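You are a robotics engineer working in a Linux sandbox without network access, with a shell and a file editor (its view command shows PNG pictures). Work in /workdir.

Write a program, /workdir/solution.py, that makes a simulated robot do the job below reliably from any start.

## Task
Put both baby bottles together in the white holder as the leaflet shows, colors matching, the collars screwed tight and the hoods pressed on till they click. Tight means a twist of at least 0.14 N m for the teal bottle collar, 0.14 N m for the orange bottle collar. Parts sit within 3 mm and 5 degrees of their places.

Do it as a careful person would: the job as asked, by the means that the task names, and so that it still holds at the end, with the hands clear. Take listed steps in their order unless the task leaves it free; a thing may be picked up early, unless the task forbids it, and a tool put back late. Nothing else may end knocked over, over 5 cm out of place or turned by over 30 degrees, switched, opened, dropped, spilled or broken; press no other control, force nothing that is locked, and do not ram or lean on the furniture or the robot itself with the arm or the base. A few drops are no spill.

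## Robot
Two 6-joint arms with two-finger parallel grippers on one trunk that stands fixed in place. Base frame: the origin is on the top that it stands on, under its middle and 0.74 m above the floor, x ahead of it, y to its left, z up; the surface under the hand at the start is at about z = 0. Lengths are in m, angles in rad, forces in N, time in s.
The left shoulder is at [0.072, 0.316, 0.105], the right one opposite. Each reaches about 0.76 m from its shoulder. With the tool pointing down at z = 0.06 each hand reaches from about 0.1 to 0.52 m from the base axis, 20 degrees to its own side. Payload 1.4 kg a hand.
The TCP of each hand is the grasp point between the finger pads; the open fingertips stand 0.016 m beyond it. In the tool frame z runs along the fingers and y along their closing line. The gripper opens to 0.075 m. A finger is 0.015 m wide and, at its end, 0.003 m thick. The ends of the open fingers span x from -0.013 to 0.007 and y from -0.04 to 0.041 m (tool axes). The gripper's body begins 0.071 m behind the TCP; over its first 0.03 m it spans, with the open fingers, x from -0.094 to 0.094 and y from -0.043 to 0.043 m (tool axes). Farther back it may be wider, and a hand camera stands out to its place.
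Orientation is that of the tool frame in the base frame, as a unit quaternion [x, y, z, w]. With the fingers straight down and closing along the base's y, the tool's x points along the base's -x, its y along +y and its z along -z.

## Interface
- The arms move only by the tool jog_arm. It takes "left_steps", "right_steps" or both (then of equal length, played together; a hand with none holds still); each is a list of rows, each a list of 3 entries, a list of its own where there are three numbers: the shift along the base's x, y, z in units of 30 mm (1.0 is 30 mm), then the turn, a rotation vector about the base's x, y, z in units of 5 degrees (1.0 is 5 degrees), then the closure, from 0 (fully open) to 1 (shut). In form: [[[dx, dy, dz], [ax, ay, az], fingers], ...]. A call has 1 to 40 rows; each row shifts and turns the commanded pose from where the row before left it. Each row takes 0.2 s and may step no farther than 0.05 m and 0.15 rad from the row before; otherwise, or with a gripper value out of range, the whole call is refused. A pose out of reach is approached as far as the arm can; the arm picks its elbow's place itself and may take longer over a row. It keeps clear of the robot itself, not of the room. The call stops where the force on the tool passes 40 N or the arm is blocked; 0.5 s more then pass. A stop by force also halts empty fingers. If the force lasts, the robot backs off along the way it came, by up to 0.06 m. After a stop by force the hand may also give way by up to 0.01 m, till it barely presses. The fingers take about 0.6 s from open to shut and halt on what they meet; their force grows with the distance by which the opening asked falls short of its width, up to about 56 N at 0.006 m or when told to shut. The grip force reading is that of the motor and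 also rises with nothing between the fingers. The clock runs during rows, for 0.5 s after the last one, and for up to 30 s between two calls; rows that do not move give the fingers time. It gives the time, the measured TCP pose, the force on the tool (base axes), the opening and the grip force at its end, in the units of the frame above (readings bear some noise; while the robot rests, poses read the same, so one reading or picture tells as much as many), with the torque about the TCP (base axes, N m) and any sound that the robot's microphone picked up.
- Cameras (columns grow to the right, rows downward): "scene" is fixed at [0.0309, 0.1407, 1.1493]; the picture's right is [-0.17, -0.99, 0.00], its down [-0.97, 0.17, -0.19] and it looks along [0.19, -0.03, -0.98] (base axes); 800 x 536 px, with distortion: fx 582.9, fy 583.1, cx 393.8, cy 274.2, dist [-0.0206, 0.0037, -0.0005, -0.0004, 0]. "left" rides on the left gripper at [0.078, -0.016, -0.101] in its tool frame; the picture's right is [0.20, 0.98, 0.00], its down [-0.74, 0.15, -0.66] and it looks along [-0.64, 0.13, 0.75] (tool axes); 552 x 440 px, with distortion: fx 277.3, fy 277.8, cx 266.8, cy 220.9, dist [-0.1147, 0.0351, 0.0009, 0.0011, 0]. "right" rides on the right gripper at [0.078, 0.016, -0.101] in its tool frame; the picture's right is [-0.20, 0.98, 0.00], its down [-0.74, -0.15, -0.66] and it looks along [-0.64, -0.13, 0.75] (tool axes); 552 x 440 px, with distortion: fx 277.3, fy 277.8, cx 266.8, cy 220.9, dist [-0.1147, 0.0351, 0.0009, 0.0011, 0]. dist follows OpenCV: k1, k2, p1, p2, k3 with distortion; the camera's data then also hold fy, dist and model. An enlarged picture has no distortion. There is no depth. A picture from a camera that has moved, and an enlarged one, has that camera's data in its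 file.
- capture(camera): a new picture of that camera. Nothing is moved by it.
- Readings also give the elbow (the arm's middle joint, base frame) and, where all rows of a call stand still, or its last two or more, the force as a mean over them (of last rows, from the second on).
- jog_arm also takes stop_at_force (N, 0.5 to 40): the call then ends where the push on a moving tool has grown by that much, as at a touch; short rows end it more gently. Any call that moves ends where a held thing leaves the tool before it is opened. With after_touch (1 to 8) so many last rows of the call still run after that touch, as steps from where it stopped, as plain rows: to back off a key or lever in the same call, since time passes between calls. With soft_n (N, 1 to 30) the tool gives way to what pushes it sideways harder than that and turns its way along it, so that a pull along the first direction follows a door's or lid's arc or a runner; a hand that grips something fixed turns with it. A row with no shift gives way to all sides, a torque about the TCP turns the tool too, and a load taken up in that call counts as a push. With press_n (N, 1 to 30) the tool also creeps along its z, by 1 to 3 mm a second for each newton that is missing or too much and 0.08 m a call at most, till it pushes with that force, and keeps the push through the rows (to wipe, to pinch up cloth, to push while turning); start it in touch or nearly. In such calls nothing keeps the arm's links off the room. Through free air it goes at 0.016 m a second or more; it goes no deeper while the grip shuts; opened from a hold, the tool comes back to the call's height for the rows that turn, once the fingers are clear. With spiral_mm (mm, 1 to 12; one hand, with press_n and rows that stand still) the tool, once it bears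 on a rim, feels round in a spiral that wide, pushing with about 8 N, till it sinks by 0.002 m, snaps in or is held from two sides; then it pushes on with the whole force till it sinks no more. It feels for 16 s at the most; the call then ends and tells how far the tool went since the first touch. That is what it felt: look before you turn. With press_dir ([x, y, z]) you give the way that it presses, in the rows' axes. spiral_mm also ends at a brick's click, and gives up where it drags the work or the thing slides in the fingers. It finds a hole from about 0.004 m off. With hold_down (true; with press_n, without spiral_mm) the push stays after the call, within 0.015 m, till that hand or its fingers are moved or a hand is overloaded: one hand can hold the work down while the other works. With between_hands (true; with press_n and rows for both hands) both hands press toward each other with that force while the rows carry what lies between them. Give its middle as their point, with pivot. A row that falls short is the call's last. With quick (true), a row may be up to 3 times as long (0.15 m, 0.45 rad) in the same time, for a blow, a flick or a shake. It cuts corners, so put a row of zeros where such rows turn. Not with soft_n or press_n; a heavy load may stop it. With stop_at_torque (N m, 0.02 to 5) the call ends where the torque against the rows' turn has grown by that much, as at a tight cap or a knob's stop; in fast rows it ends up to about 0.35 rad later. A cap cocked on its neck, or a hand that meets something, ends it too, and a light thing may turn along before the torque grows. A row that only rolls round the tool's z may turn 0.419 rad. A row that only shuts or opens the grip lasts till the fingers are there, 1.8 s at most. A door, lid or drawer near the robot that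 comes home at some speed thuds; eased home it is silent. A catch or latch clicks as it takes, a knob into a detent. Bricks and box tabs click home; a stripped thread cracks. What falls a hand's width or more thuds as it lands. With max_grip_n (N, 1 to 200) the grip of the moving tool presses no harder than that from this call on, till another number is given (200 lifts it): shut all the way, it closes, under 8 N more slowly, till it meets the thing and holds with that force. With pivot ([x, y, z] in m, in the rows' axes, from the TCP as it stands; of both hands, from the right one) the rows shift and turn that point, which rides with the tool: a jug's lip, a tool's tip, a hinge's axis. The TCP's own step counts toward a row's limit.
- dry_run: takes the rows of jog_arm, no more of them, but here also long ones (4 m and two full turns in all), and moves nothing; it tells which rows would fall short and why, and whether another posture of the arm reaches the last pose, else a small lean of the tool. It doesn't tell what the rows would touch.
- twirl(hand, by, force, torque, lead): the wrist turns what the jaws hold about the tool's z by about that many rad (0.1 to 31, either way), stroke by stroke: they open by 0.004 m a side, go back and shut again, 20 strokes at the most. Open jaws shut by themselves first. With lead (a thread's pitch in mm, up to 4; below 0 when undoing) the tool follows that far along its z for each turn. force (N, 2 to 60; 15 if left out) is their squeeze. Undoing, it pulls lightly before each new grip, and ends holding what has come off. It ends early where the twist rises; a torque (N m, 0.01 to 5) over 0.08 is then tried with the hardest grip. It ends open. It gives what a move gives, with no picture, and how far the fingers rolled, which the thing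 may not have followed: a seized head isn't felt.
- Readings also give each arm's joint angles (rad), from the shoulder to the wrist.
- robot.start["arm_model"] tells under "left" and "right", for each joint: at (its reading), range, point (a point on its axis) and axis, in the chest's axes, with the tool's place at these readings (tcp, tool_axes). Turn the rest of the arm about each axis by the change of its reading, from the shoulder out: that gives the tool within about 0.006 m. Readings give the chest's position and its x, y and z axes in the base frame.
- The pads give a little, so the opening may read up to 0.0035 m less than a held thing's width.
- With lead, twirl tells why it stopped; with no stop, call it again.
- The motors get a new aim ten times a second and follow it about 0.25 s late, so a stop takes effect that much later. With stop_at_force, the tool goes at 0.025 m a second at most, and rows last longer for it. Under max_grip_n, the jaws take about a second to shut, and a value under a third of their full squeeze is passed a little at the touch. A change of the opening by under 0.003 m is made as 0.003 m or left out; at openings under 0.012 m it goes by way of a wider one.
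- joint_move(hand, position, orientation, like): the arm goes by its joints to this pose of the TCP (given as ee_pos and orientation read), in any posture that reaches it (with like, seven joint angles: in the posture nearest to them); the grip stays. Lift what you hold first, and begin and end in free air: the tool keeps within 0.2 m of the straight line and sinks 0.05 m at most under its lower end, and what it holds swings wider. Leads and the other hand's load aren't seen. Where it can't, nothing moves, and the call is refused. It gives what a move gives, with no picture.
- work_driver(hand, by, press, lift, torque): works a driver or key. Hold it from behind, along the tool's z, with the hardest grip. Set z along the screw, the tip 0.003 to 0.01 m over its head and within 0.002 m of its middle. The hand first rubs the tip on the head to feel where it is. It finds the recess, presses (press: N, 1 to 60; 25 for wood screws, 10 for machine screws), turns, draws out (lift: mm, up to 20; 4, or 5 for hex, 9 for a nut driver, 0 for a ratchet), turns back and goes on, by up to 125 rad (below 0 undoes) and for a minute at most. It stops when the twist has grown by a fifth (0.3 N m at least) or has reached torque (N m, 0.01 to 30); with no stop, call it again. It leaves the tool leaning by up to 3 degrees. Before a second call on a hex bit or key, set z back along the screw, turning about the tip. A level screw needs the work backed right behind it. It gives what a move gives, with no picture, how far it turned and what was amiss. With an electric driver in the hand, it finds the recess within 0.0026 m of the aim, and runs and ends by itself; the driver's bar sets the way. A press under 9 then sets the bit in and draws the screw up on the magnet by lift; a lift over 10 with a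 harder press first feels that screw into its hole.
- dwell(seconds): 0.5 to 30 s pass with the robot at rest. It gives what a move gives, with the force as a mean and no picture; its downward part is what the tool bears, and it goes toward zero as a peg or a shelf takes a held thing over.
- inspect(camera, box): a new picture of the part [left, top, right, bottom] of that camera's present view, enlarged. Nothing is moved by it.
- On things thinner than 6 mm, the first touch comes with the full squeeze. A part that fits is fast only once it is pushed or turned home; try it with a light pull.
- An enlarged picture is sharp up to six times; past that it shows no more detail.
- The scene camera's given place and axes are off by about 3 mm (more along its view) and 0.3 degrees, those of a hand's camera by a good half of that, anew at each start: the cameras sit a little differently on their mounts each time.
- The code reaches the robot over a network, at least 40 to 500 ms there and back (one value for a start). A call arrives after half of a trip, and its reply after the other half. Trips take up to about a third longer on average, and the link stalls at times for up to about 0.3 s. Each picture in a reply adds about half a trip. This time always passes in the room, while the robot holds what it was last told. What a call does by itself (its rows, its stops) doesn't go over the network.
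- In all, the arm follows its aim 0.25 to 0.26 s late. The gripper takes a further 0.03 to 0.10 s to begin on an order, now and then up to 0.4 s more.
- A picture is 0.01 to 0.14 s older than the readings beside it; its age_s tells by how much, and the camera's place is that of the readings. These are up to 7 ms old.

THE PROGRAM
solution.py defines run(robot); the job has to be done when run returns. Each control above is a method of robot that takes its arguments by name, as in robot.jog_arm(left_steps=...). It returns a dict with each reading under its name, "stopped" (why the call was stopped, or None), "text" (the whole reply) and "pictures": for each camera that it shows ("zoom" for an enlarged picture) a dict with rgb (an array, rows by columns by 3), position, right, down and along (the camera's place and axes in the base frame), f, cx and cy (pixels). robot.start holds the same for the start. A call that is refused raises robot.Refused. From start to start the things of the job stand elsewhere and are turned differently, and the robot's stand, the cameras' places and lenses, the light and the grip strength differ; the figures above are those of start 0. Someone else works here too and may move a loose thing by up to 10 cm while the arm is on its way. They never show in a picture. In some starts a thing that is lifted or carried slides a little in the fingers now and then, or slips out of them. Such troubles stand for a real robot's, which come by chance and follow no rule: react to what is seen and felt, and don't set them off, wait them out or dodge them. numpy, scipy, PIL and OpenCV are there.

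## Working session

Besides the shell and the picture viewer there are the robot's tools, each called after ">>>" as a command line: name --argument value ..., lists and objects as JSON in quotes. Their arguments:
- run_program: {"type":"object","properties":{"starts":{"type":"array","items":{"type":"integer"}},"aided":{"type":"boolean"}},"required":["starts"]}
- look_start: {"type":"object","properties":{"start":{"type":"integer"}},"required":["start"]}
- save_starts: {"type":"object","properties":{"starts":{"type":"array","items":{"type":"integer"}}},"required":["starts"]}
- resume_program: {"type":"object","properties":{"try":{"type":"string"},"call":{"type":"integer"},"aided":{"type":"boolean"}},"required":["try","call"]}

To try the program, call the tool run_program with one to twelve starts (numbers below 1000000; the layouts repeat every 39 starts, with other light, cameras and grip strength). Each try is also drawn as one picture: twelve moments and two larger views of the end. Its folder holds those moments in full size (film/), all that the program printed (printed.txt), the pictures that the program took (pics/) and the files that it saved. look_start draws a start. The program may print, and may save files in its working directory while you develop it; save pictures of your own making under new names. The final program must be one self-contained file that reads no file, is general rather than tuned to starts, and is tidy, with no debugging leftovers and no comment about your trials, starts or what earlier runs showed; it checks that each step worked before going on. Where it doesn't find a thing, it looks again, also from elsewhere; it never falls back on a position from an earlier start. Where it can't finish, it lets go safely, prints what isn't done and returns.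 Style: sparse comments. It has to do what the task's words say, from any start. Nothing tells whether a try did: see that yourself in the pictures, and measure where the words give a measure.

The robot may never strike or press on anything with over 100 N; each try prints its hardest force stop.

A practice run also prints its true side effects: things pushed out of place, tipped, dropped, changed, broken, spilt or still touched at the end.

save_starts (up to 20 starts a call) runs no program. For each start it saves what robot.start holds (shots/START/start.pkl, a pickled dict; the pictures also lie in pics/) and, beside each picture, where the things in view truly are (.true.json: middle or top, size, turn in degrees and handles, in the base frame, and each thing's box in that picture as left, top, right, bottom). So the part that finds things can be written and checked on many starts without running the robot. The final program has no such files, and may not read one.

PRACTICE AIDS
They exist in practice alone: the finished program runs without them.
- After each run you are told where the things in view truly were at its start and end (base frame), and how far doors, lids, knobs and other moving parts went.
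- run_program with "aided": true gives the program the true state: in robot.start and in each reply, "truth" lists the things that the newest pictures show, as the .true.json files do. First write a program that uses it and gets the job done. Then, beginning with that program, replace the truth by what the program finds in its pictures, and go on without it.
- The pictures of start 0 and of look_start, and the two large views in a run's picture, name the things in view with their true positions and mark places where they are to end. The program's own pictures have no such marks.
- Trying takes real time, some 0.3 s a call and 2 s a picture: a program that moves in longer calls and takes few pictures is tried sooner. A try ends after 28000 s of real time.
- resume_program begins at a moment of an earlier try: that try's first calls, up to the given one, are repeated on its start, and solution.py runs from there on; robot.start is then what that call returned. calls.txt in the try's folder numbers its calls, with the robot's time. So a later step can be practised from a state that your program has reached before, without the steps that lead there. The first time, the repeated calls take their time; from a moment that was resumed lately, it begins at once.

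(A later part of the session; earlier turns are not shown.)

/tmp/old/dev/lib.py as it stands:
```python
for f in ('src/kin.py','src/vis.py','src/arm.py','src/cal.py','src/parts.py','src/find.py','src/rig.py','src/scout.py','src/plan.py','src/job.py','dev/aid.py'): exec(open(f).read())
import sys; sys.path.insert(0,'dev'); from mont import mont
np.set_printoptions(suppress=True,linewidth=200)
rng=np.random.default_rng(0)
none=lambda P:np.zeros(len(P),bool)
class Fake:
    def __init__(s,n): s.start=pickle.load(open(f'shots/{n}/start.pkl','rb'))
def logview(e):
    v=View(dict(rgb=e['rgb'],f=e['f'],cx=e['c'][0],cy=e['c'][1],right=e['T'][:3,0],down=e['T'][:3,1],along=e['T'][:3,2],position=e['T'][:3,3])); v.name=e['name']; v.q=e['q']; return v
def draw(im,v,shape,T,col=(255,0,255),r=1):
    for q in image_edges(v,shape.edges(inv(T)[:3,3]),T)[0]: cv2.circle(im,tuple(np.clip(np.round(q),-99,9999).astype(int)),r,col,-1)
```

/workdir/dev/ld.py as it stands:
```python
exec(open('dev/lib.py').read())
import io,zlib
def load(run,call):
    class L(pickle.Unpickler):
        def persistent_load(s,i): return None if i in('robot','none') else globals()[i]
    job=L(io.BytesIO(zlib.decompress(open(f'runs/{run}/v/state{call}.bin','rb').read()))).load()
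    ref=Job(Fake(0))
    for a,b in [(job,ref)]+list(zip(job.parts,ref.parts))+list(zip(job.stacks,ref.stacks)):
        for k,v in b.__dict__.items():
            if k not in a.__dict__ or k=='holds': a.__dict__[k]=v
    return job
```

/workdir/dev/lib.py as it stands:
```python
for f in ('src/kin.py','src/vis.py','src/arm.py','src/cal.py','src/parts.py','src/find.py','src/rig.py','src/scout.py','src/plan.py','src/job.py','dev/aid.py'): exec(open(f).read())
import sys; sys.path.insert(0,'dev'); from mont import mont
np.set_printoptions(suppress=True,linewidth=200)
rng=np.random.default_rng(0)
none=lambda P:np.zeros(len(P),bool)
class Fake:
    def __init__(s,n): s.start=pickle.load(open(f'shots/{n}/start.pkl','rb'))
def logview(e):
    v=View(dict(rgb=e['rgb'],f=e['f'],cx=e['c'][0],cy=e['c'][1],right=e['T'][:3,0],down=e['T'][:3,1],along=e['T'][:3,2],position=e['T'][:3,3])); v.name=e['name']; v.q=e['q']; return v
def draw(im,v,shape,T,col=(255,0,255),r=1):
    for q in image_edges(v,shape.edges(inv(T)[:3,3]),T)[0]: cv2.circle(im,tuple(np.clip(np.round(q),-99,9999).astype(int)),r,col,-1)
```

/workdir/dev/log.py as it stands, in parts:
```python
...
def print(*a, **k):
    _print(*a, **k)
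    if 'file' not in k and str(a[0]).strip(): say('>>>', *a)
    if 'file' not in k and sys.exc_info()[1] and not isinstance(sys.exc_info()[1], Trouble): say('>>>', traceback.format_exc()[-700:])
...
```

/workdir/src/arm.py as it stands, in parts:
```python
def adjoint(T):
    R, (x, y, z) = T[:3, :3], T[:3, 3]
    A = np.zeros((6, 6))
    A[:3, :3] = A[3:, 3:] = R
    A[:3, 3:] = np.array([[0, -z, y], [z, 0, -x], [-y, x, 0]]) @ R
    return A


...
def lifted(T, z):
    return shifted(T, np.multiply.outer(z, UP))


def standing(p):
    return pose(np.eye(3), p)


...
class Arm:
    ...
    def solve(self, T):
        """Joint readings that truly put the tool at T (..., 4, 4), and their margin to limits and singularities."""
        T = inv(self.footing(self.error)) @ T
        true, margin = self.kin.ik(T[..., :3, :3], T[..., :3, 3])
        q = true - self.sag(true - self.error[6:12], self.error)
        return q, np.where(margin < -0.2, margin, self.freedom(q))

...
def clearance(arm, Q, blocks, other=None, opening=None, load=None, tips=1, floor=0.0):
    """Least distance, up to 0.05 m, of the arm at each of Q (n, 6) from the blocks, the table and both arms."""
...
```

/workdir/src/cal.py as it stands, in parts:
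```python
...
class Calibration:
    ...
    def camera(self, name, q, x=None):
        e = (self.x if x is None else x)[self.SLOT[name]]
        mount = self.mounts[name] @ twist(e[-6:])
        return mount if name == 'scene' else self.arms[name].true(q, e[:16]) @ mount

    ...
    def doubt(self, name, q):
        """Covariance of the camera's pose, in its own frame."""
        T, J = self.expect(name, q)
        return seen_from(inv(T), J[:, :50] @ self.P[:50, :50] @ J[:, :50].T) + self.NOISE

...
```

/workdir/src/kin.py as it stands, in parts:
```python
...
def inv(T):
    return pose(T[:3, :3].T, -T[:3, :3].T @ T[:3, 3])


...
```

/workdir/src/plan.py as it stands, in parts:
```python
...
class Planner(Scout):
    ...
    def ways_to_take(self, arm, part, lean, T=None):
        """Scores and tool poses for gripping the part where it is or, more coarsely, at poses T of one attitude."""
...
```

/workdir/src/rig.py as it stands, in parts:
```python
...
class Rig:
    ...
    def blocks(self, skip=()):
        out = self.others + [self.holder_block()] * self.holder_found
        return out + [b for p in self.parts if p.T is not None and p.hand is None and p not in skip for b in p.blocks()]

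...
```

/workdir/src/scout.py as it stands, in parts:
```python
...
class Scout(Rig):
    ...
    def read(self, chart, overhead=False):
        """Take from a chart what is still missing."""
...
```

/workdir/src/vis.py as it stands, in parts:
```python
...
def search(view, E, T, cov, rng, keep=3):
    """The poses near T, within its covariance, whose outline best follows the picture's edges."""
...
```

View /tmp/m.png

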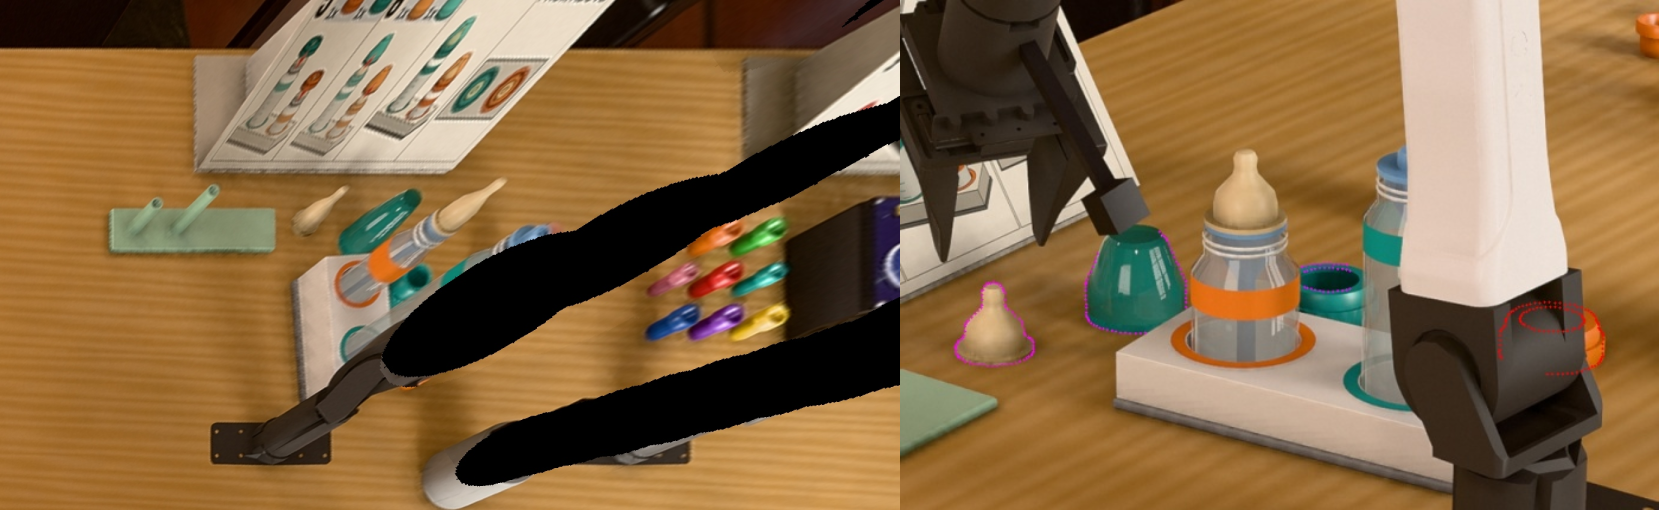

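```bash
cd /workdir && python - <<'E'
import json,glob,re,numpy as np
rows={}
for f in glob.glob('shots/*/pics/000_scene.json')+glob.glob('runs/*/pics/000_scene.json'):
    n=int(re.search(r'(?:shots/|start)(\d+)',f).group(1)); d=json.load(open(f)); rows[n]=(np.round(d['position'],2).tolist(),np.round(d['along'],2).tolist(),round(d['f']))
print(len(rows))
for n in sorted(rows,key=lambda n:rows[n][1][2])[-22:]: print(n,*rows[n])
print(min(r[0][2] for r in rows.values()))
E
```

```text
63
79 [0.03, -0.41, 1.04] [0.14, 0.32, -0.94] 554
91 [-0.15, 0.23, 1.41] [0.22, -0.25, -0.94] 712
80 [-0.08, -0.12, 1.03] [0.34, 0.08, -0.94] 711
55 [-0.06, -0.06, 1.12] [0.27, 0.19, -0.94] 679
7 [-0.06, 0.06, 1.13] [0.34, 0.13, -0.93] 635
16 [-0.04, -0.17, 1.09] [0.2, 0.31, -0.93] 572
28 [0.02, -0.09, 1.02] [0.35, 0.14, -0.93] 669
89 [-0.11, 0.16, 1.09] [0.36, -0.09, -0.93] 712
70 [-0.16, -0.03, 1.07] [0.37, -0.02, -0.93] 712
17 [-0.11, 0.31, 1.06] [0.37, -0.13, -0.92] 702
6 [-0.22, 0.21, 1.42] [0.31, -0.22, -0.92] 712
12 [-0.33, 0.08, 1.45] [0.39, 0.1, -0.92] 712
42 [0.05, -0.41, 1.05] [0.31, 0.25, -0.92] 536
31 [0.02, 0.27, 1.07] [0.24, -0.33, -0.91] 655
20 [-0.1, 0.1, 1.05] [0.35, -0.21, -0.91] 683
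34 [-0.25, -0.19, 1.37] [0.4, 0.14, -0.9] 703
14 [-0.06, -0.4, 0.92] [0.3, 0.5, -0.81] 477
3 [0.03, 0.46, 0.84] [0.27, -0.58, -0.77] 700
35 [-0.29, -0.86, 1.07] [0.42, 0.55, -0.72] 712
81 [-0.21, 0.67, 1.04] [0.38, -0.6, -0.71] 712
74 [-0.76, -1.59, 1.43] [0.46, 0.66, -0.59] 712
88 [-0.71, 1.58, 0.76] [0.54, -0.75, -0.39] 712
0.76
```

```bash
cd /workdir && for r in runs/030* runs/027_start90; do echo -n "${r##*start}: "; awk '/ take /{f=1} f&&/ see .* [lr] Y/{ if (match($0,/v[0-9]+ [lr]/)) a=substr($0,RSTART+RLENGTH-1,1); match($0,/\([-0-9]+,[-0-9]+,[-0-9]+\) t/); split(substr($0,RSTART+1,RLENGTH-4),p,","); match($0,/err\([^)]*\)/); split(substr($0,RSTART+4,RLENGTH-5),e,","); dy=p[2]-(a=="l"?300:-300); printf "%s%d:%s ", a, sqrt((p[1]-60)^2+dy^2)/10, e[3]; f=0}' $r/trace.txt; echo; done; cat > /tmp/t.py <<'E'
exec(open('dev/ld.py').read())
for run,call,name in(('030_start85',668,'teal hood'),('030_start89',354,'orange collar')):
    job=load(run,call); arm=job.arms['left']; p=[p for p in job.parts if p.name==name][0]
    sc,tools=job.ways_to_take(arm,p,0.7); q=arm.solve(lifted(tools[np.argmax(sc)],.05))[0]
    cam=job.cal.camera('left',q); D=job.cal.doubt('left',q); A=adjoint(inv(standing(p.T[:3,3]))@cam)
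    print(q.round(2),np.sqrt(np.diag(A@D@A.T))[:3]*1000,(arm.error[:3]*1000).round(1),np.degrees(arm.error[3:]).round(2))
job=load('030_start88',324); print(job.places['leaflet'][:2,3],job.places['leaflet'][:2,0]); 
for b in job.others:
    if b.half.max()>.06: print(b.T[:3,3].round(2),b.half.round(2))
job=load('030_start89',354); p=[p for p in job.parts if p.name=='teal collar'][0]; arm=job.arms['right']; print(p.T[:3,3],arm.error[:3])
for lean in np.radians([-40,-30,-20,-10,0]):
    _,T=job.ways_to_take(arm,p,lean); Q,free=arm.solve(T); ok=free>0
    cl=clearance(arm,Q,job.blocks([p]),None,p.span,None,3); print(round(lean,2),[(i,round(free[i],2),round(1000*cl[i])) for i in np.flatnonzero(ok) if cl[i]>-.012])
E
python /tmp/t.py 2>&1 | sed 's/np.int64//g; s/np.float64//g'
```

```text
78: 
79: 
81: 
84: 
85: 
87: 
88: 
89: 
91: 
90: 
[0.91 0.61 1.26 0.85 2.19 0.98] [3.31030214 3.49605489 3.34706262] [ 4.9 -1.6 -2.3] [ 0.13 -1.32  0.1  -0.29  0.12 -0.19  1.17 -1.86 -0.77  0.16  0.1   0.24  1.19]
[ 0.97  0.66  1.2   0.74  1.03 -0.88] [3.40335848 3.36029555 2.03829743] [ 8.   4.4 -7.7] [-0.48 -1.95  0.24 -0.74  0.3  -0.4   4.56 -2.76  2.99  0.18  0.06  0.13  1.58]
[0.51560487 0.21104071] [ 0.99994826 -0.01017199]
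[ 0.35 -0.77  0.  ] [0.04 0.03 0.08]
[0.41 0.43 0.  ] [0.14 0.03 0.01]
[0.59 0.21 0.13] [0.   0.21 0.15]
[0.66 0.21 0.06] [0.06 0.21 0.06]
[ 0.14758637 -0.32226055  0.00000957] [ 0.00499027 -0.00239086 -0.00211889]
-0.7 [((0), (0.34), -11), ((29), (0.39), -10), ((30), (0.37), -5), ((31), (0.36), -4), ((32), (0.35), -4), ((33), (0.34), -4), ((34), (0.33), -4), ((35), (0.33), -7)]
-0.52 [((29), (0.44), -10), ((30), (0.43), -4), ((31), (0.42), 1), ((32), (0.41), -1), ((33), (0.4), -8)]
-0.35 [((29), (0.44), -9), ((30), (0.47), -4), ((31), (0.47), -9)]
-0.17 [((29), (0.34), -9), ((30), (0.37), -4)]
0.0 [((30), (0.26), -8)]
```

```bash
cd /workdir && wc -l src/*.py && ls
```

```text
   231 src/arm.py
    83 src/cal.py
   177 src/find.py
   347 src/job.py
    97 src/kin.py
   169 src/parts.py
   143 src/plan.py
   288 src/rig.py
   230 src/scout.py
   278 src/vis.py
  2043 total
__pycache__
dev
mk
pics
pr
res
runs
shots
simall
sm
solution.py
src
src_old1
src_old2
start0
tiles
tpall
tr
v
vw
```

```bash
cd /workdir && cat src/job.py
```

```text
class Hands(Planner):
    """Takes parts, keeps track of them in the fingers and sets them down."""

    def spot(self, arm, part):
        """Find a loose part where it was thought to be."""
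        wide = loose(part.T, 7, 4, 8, 7)
        if self.see(self.close_up(arm.side, [part], 0.025), part, wide):
            return
        part.refute()
        raise Trouble(f'the {part.name} is not where it was')

    def take(self, arm, part, lean):
        self.park(self.partner(arm))
        self.fingers(arm, part.span)
        for attempt in range(3):
            score, tools = self.ways_to_take(arm, part, lean)
            if score.max() < 0:
                raise Trouble(f'no way to grip the {part.name}')
            near = np.array([gap(T, self.tool(arm))[1] for T in tools]) * min(attempt, 1)
            tool, rise = tools[np.argmax(np.where(score > 0, score - near, -9))], part.headroom(part.T)
            far, turned = gap(lifted(tool, rise), self.tool(arm))
            if attempt and far < 0.015 and turned < 0.2:
                break
            self.travel(arm, arm.solve(lifted(tool, rise))[0], floor=carry(part.T, part.outline())[:, 2].max())
            self.spot(arm, part)
        if not self.check_table():
            raise Trouble('a part has been moved')
        self.line(arm, lifted(tool, rise))
        self.line(arm, lifted(tool, 0.016))
        part.failed.append(tool)
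        if not self.lower(arm, tool):
            raise Trouble(f'the fingers do not get round the {part.name}')
        self.settle(arm, tool, 0.001)
        self.fingers(arm, 0, part.squeeze)
        if not part.width - 0.011 < arm.opening < part.width + 0.004:
            part.cov = loose(part.T, 6, 2, 10, 3)
            raise Trouble(f'missed the {part.name}')
        part.failed.pop()
        self.attach(arm, part)
        self.line(arm, lifted(self.tool(arm), rise))
        self.watch(arm, part)

    def attach(self, arm, part):
        """The fingers centre the part and square its axis to the closing line."""
        part.hand, part.T, part.cov = arm, inv(self.tool(arm)) @ part.T, part.spread(4, 4, 4, 12, 8)
        if not part.skew:
            middle, z = carry(part.T, part.level * UP) * [1, 0, 1], unit(part.T[:3, 2] * [1, 0, 1])
            part.T = pose(np.stack([np.cross([0, 1, 0], z), [0, 1, 0], z], 1), middle - part.level * z)
            part.cov = part.spread(1.2, 0.5, 1.2, 0.7, 1.5)

    def watch(self, arm, part, view=None):
        """Make sure of the held part, which may have slid in the fingers."""
        if arm.opening < 0.005:
            self.dropped(part)
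        view = view or self.close_up(arm.side, [part], 0.02)
        part.cov = part.cov + part.spread(0.4, 0.1, 0.4, 0.2, 0.7)
        if not any(self.see(view, part, part.spread(mm, 0.7, mm, 1.5, 2 * mm), least) for mm, least in ((4, 0.6), (10, 0.45))):
            raise Trouble(f'the {part.name} does not show in the fingers')

    def bring(self, arm, part, seat):
        """Carry the held part to hang above the seat; gives its axes there."""
        self.park(self.partner(arm))
        score, poses = self.ways_to_put(arm, part, seat, inv(part.T))
        if score.max() < 0:
            raise Trouble(f'no way to set the {part.name} down')
        T = poses[np.argmax(score)]
        self.travel(arm, arm.solve(lifted(T, seat.rise) @ inv(part.T))[0], speed=0.7)
        return T[:3, :3]

    def let_go(self, arm, part):
        if arm.opening < 0.005:
            self.dropped(part)
        part.rest(self.where(part))
        part.cov = loose(part.T, 3, 1.5, 4, 2)
        self.fingers(arm, part.span)
        self.line(arm, lifted(self.tool(arm), part.headroom(part.T)))

    def set_down(self, arm, part, T):
        """Leave the held part on the table at T."""
        axes = self.bring(arm, part, Seat(T, 0.03))
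        self.watch(arm, part)
        self.line(arm, pose(axes, T[:3, 3] + 0.018 * UP) @ inv(part.T))
        self.lower(arm, pose(axes, T[:3, 3] + 0.001 * UP) @ inv(part.T))
        self.let_go(arm, part)

    def set_aside(self, arm, part):
        """Leave the held part at a free spot nearby, standing if that can be done."""
        options, here = [], self.where(part)[:3, 3]
        for k, R in enumerate(part.rests() + [self.where(part)[:3, :3]]):
            for T in self.free_spots(part, R)[:40]:
                score = self.ways_to_put(arm, part, Seat(T, 0.03), inv(part.T))[0].max()
                if score > 0:
                    options.append((score - 2 * k - np.linalg.norm(T[:3, 3] - here), T))
        if not options:
            raise Trouble(f'no room for the {part.name}')
        T = max(options, key=lambda o: o[0])[1]
        axes = self.bring(arm, part, Seat(T, 0.03))
        self.lower(arm, pose(axes, T[:3, 3] + 0.001 * UP) @ inv(part.T))
        self.let_go(arm, part)


class Job(Hands):
    # Heights above its place at which a part is first lined up, looked at again and let go.
    APPROACH = {'bottle': (0.045, 0.034, 0.001), 'vent': (None, 0.035, 0.011), 'teat': (0.025, 0.014, 0.001),
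                'collar': (0.06, 0.022, 0.0), 'hood': (0.055, 0.02, 0.0)}
    TIGHT, PATIENCE = 0.2, 8

    def seat(self, part, stack):
        if not stack.members:
            stack.T = self.cal.holder() @ standing([stack.x, 0, stack.FLOOR])
        return Seat(stack.above(stack.height(part)), self.APPROACH[part.kind][0] or part.shape.height + 0.005, stack.members)

    def see_stack(self, view, stack):
        stack.steady()
        return self.see(view, stack, loose(stack.T, 4, 1, 0, 1), 0.33)

    def line_up(self, arm, part, stack):
        """Look at the held part and at its place."""
        view = self.close_up(arm.side, [part] + [stack] * bool(stack.members), 0.02)
        self.watch(arm, part, view)
        there = self.see_stack(view, stack) if stack.members else None
        for camera in (arm.side, 'scene'):
            if there is None:
                self.cal.loosen(1)
                there = self.look_at_holder(camera)
        if there is False:
            raise Trouble(f'the place of the {part.name} is not where it was')

    def agrees(self, part, T, within, degrees):
        miss = carry(self.where(part), part.level * UP) - carry(T, part.level * UP)
        return np.hypot(*miss[:2]) < within and abs(miss[2]) < 0.7 * within and self.where(part)[2, 2] > np.cos(np.radians(degrees))

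    def place(self, arm, part, stack):
        _, near, drop = self.APPROACH[part.kind]
        axes = self.bring(arm, part, self.seat(part, stack))
        tool = lambda z, x=0, y=0: pose(axes, self.seat(part, stack).T[:3, 3] + axes @ [x, y, z]) @ inv(part.T)
        self.line_up(arm, part, stack)
        self.line(arm, tool(self.seat(part, stack).rise - 0.004))
        for aside in 0.0025 * np.array([[0, 0], [1, 0], [-1, 0], [0, 1], [0, -1]]):
            self.line(arm, tool(near))
            self.line_up(arm, part, stack)
            self.settle(arm, tool(near - 0.003, *aside), 0.001)
            if self.lower(arm, tool(drop, *aside)):
                if part.kind == 'collar':
                    self.see(self.close_up(arm.side, [part], 0.02), part, part.spread(4, 0.7, 4, 1.5, 12), 0.6)
                if self.agrees(part, lifted(self.seat(part, stack).T, drop), 0.005, 6):
                    return self.let_go(arm, part)
            part.cov = part.cov + part.spread(1.5, 0.3, 1.5, 0.7, 4)
        self.line(arm, tool(self.seat(part, stack).rise))
        raise Trouble(f'the {part.name} does not go down')

    def sits(self, arm, part, stack):
        """Whether the part is seen to be in its place, from where the hand is or from elsewhere."""
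        for attempt in range(3):
            part.T, part.cov = self.seat(part, stack).T, part.spread(1.2, 1.2, 0.7, 1, 1)
            if attempt:
                Q, _ = self.viewpoints(arm, carry(part.T, part.outline()[-28:]), 0.16, 0.3, part)
                if len(Q):
                    self.travel(arm, self.rng.choice(Q))
            view = self.close_up(arm.side, [part, stack] if stack.members else [part], 0.02)
            if stack.members and self.see_stack(view, stack):
                part.T = self.seat(part, stack).T
            if self.see(view, part, part.spread(4, 4, 5, 9, 9)):
                if self.agrees(part, self.seat(part, stack).T, 0.0045, 4.5):
                    return True
                if attempt:
                    return False
        part.lose(part.T)
        return False

    def mount(self, step):
        """Put one part of this step in its place, the one that is easiest to get there."""
        options, self.heard = [], ''
        pairs = [(p, s) for s in self.stacks if len(s.members) == step for p in self.parts if p.name == s.parts[step].name and not p.seated]
        for part, stack in pairs:
            if part.T is None and self.sits(self.arm_for(self.cal.holder()[:3, 3]), part, stack):
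                return stack.add(part)
        for part, stack in pairs:
            if part.T is not None and not any(plan.score > 0.9 for plan, _, _ in options):
                options.append((self.plan(part, self.seat(part, stack)), part, stack))
        if not options:
            for part in self.loose_parts():
                part.lose(part.T)
            raise Trouble(f'a {self.stacks[0].parts[step].kind} is not to be found')
        plan, part, stack = max(options, key=lambda o: o[0].score)
        if not (arm := plan.arm):
            part.refute()
            raise Trouble(f'no way to get the {part.name} to its place')
        part.use(plan.hold)
        self.take(arm, part, plan.lean)
        if plan.relay is not None:
            return self.set_down(arm, part, plan.relay)
        self.place(arm, part, stack)
        if not self.sits(arm, part, stack):
            raise Trouble(f'the {part.name} does not sit right')
        stack.add(part)

    def straddle(self, arm, stack, grip):
        """Bring the open fingers round the stack's top; grip gives their pose from the stack as last seen."""
        self.park(self.partner(arm))
        self.fingers(arm, 0.075)
        hovers = lifted(grip(), 0.04) @ pose(rot(np.arange(0, 0.7, 0.1)[:, None] * [0, -1, 0]), np.zeros(3))
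        Q, free = arm.solve(hovers)
        self.travel(arm, Q[np.argmax(np.minimum(free, 0.08))])
        if not self.see_stack(self.close_up(arm.side, [stack], 0.02), stack):
            raise Trouble(f'the {stack.colour} bottle does not show')
        self.line(arm, lifted(grip(), 0.003))
        self.settle(arm, grip(), 0.001)
        return hovers[np.argmax(np.minimum(free, 0.08))]

    def clamp(self, arm, part, force):
        self.fingers(arm, 0, force)
        if abs(arm.opening - part.width) > 0.006:
            raise Trouble(f'missed the {part.name}')

    def stroke(self, arm, part, poses, push):
        """Grip the part and turn it through the poses while pushing it down; gives the twist felt at the end."""
        self.settle(arm, poses[0], 0.0015)
        self.clamp(arm, part, min(2 * push + 8, 52))
        Q = arm.solve(poses)[0]
        pressed = arm.leaning(Q, push)
        stopped = self.follow(arm, np.array([Q[0], pressed[0]]), 0.2) or self.follow(arm, pressed, 0.75)
        twist = self.now[arm.side + '_torque'][2]
        if not stopped:
            self.follow(arm, np.array([pressed[-1], Q[-1]]), 0.2)
        self.fingers(arm, 0.075)
        if stopped:
            raise Trouble(f'stopped while turning the {part.name} ({stopped})')
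        return twist

    def sunk(self, arm, stack, part):
        """How far the part is seen to lie below the height at which it was set on the stack."""
        view = self.close_up(arm.side, [stack], 0.02)
        stack.members[part] = z = stack.height(part) - stack.TRAVEL / 2
        stack.steady()
        part.cov = part.spread(2, 2, 3, 1, 1)
        if self.see(view, part, part.spread(4, 4, 5, 3, 3)):
            return stack.FLOOR + z + stack.TRAVEL / 2 - part.T[2, 3]

    def screw(self, stack):
        """Turn the collar stroke by stroke. Pressed onto the holder the bottle holds still, and it slips before the thread can strip."""
        collar = list(stack.members)[-1]
        frame = lambda turned: stack.above(stack.height(collar) - 0.006 - min(turned * stack.PITCH / (2 * np.pi), stack.TRAVEL))
        arm, lean, headings = self.sweep(stack, collar, frame(7))
        poses = lambda: np.array([frame(stack.turned + headings[0] - h) @ collar.grasp(h, lean) for h in headings])
        middle, twists, push = len(headings) // 2, [], 14
        hover = self.straddle(arm, stack, lambda: poses()[middle])
        self.glide(arm, poses()[middle::-1], 0.9)
        while True:
            twists.append(self.stroke(arm, collar, poses(), push))
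            stack.turned += headings[0] - headings[-1]
            if stack.turned < 10 or stack.running is None:
                stack.running = min(np.median(twists), 0.15)
            tight = stack.turned > 11 and twists[-1] - stack.running > self.TIGHT
            if tight or stack.turned > 36:
                break
            push = min(push + 4 * (stack.turned > 11.5), 30)
            self.glide(arm, poses()[::-1], 1.0)
        self.glide(arm, poses()[:middle - 1:-1], 0.9)
        self.line(arm, hover)
        sunk = self.sunk(arm, stack, collar)
        stack.members[collar] = stack.height(collar) - stack.TRAVEL
        stack.steady()
        if max(twists) - stack.running < 0.15:
            stack.turned = 0.0
            raise Trouble(f'the {collar.name} does not get tight')
        stack.fast.add(collar)

    def press(self, stack):
        """Grip the hood and push it down harder and harder till it clicks."""
        hood = list(stack.members)[-1]
        arm, lean, heading = self.stiffest(stack, hood)
        hover = self.straddle(arm, stack, lambda: stack.above(stack.height(hood)) @ hood.grasp(heading, lean))
        self.clamp(arm, hood, 48)
        aim = q = self.joints(arm)
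        for force in range(10, 60, 5):
            if 'snap' in self.heard or self.now[arm.side + '_force'][2] > 35:
                break
            last, aim = aim, arm.leaning(q, force)
            if self.follow(arm, np.array([last, aim]), 0.2):
                aim = self.joints(arm)
                break
        self.follow(arm, np.array([aim, self.joints(arm)]), 0.2)
        self.fingers(arm, 0.075)
        self.line(arm, hover)
        if 'snap' not in self.heard:
            hood.failed.append(hover)
            raise Trouble(f'the {hood.name} does not click')
        stack.members[hood] -= 0.0015
        stack.fast.add(hood)

    def advance(self):
        """Do the next thing that the leaflet shows; false when there is none."""
        for stack in self.stacks:
            for part in list(stack.members)[-1:]:
                if part.kind in ('collar', 'hood') and part not in stack.fast:
                    (self.screw if part.kind == 'collar' else self.press)(stack)
                    return True
        step = min(len(stack.members) for stack in self.stacks)
        if step < 5:
            self.mount(step)
        return step < 5

    def free_hands(self):
        for arm in self.arms.values():
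            part = self.held(arm)
            if part and arm.opening > 0.005:
                self.set_aside(arm, part)
            elif part:
                part.lose(self.where(part))
            self.fingers(arm, 0.075)

    def undone(self):
        out = []
        for stack in self.stacks:
            out += [f'the {part.name} is not on the {stack.colour} side' for part in stack.parts[len(stack.members):]]
            out += [f'the {part.name} is not fast' for part in stack.members if part.kind in ('collar', 'hood') and part not in stack.fast]
        return out

    def retire(self):
        for _ in range(3):
            try:
                self.free_hands()
                for arm in self.arms.values():
                    self.park(arm)
                return
            except Exception as trouble:
                print('Trouble:', trouble)

    def work(self):
        for _ in range(self.PATIENCE):
            try:
                self.free_hands()
                self.survey()
                while self.advance():
                    pass
                break
            except Exception as trouble:
                print('Trouble:', trouble)
        self.retire()
        print('Not done: ' + '; '.join(self.undone()) if self.undone() else 'Both bottles are together.')


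def run(robot):
    Job(robot).work()
```

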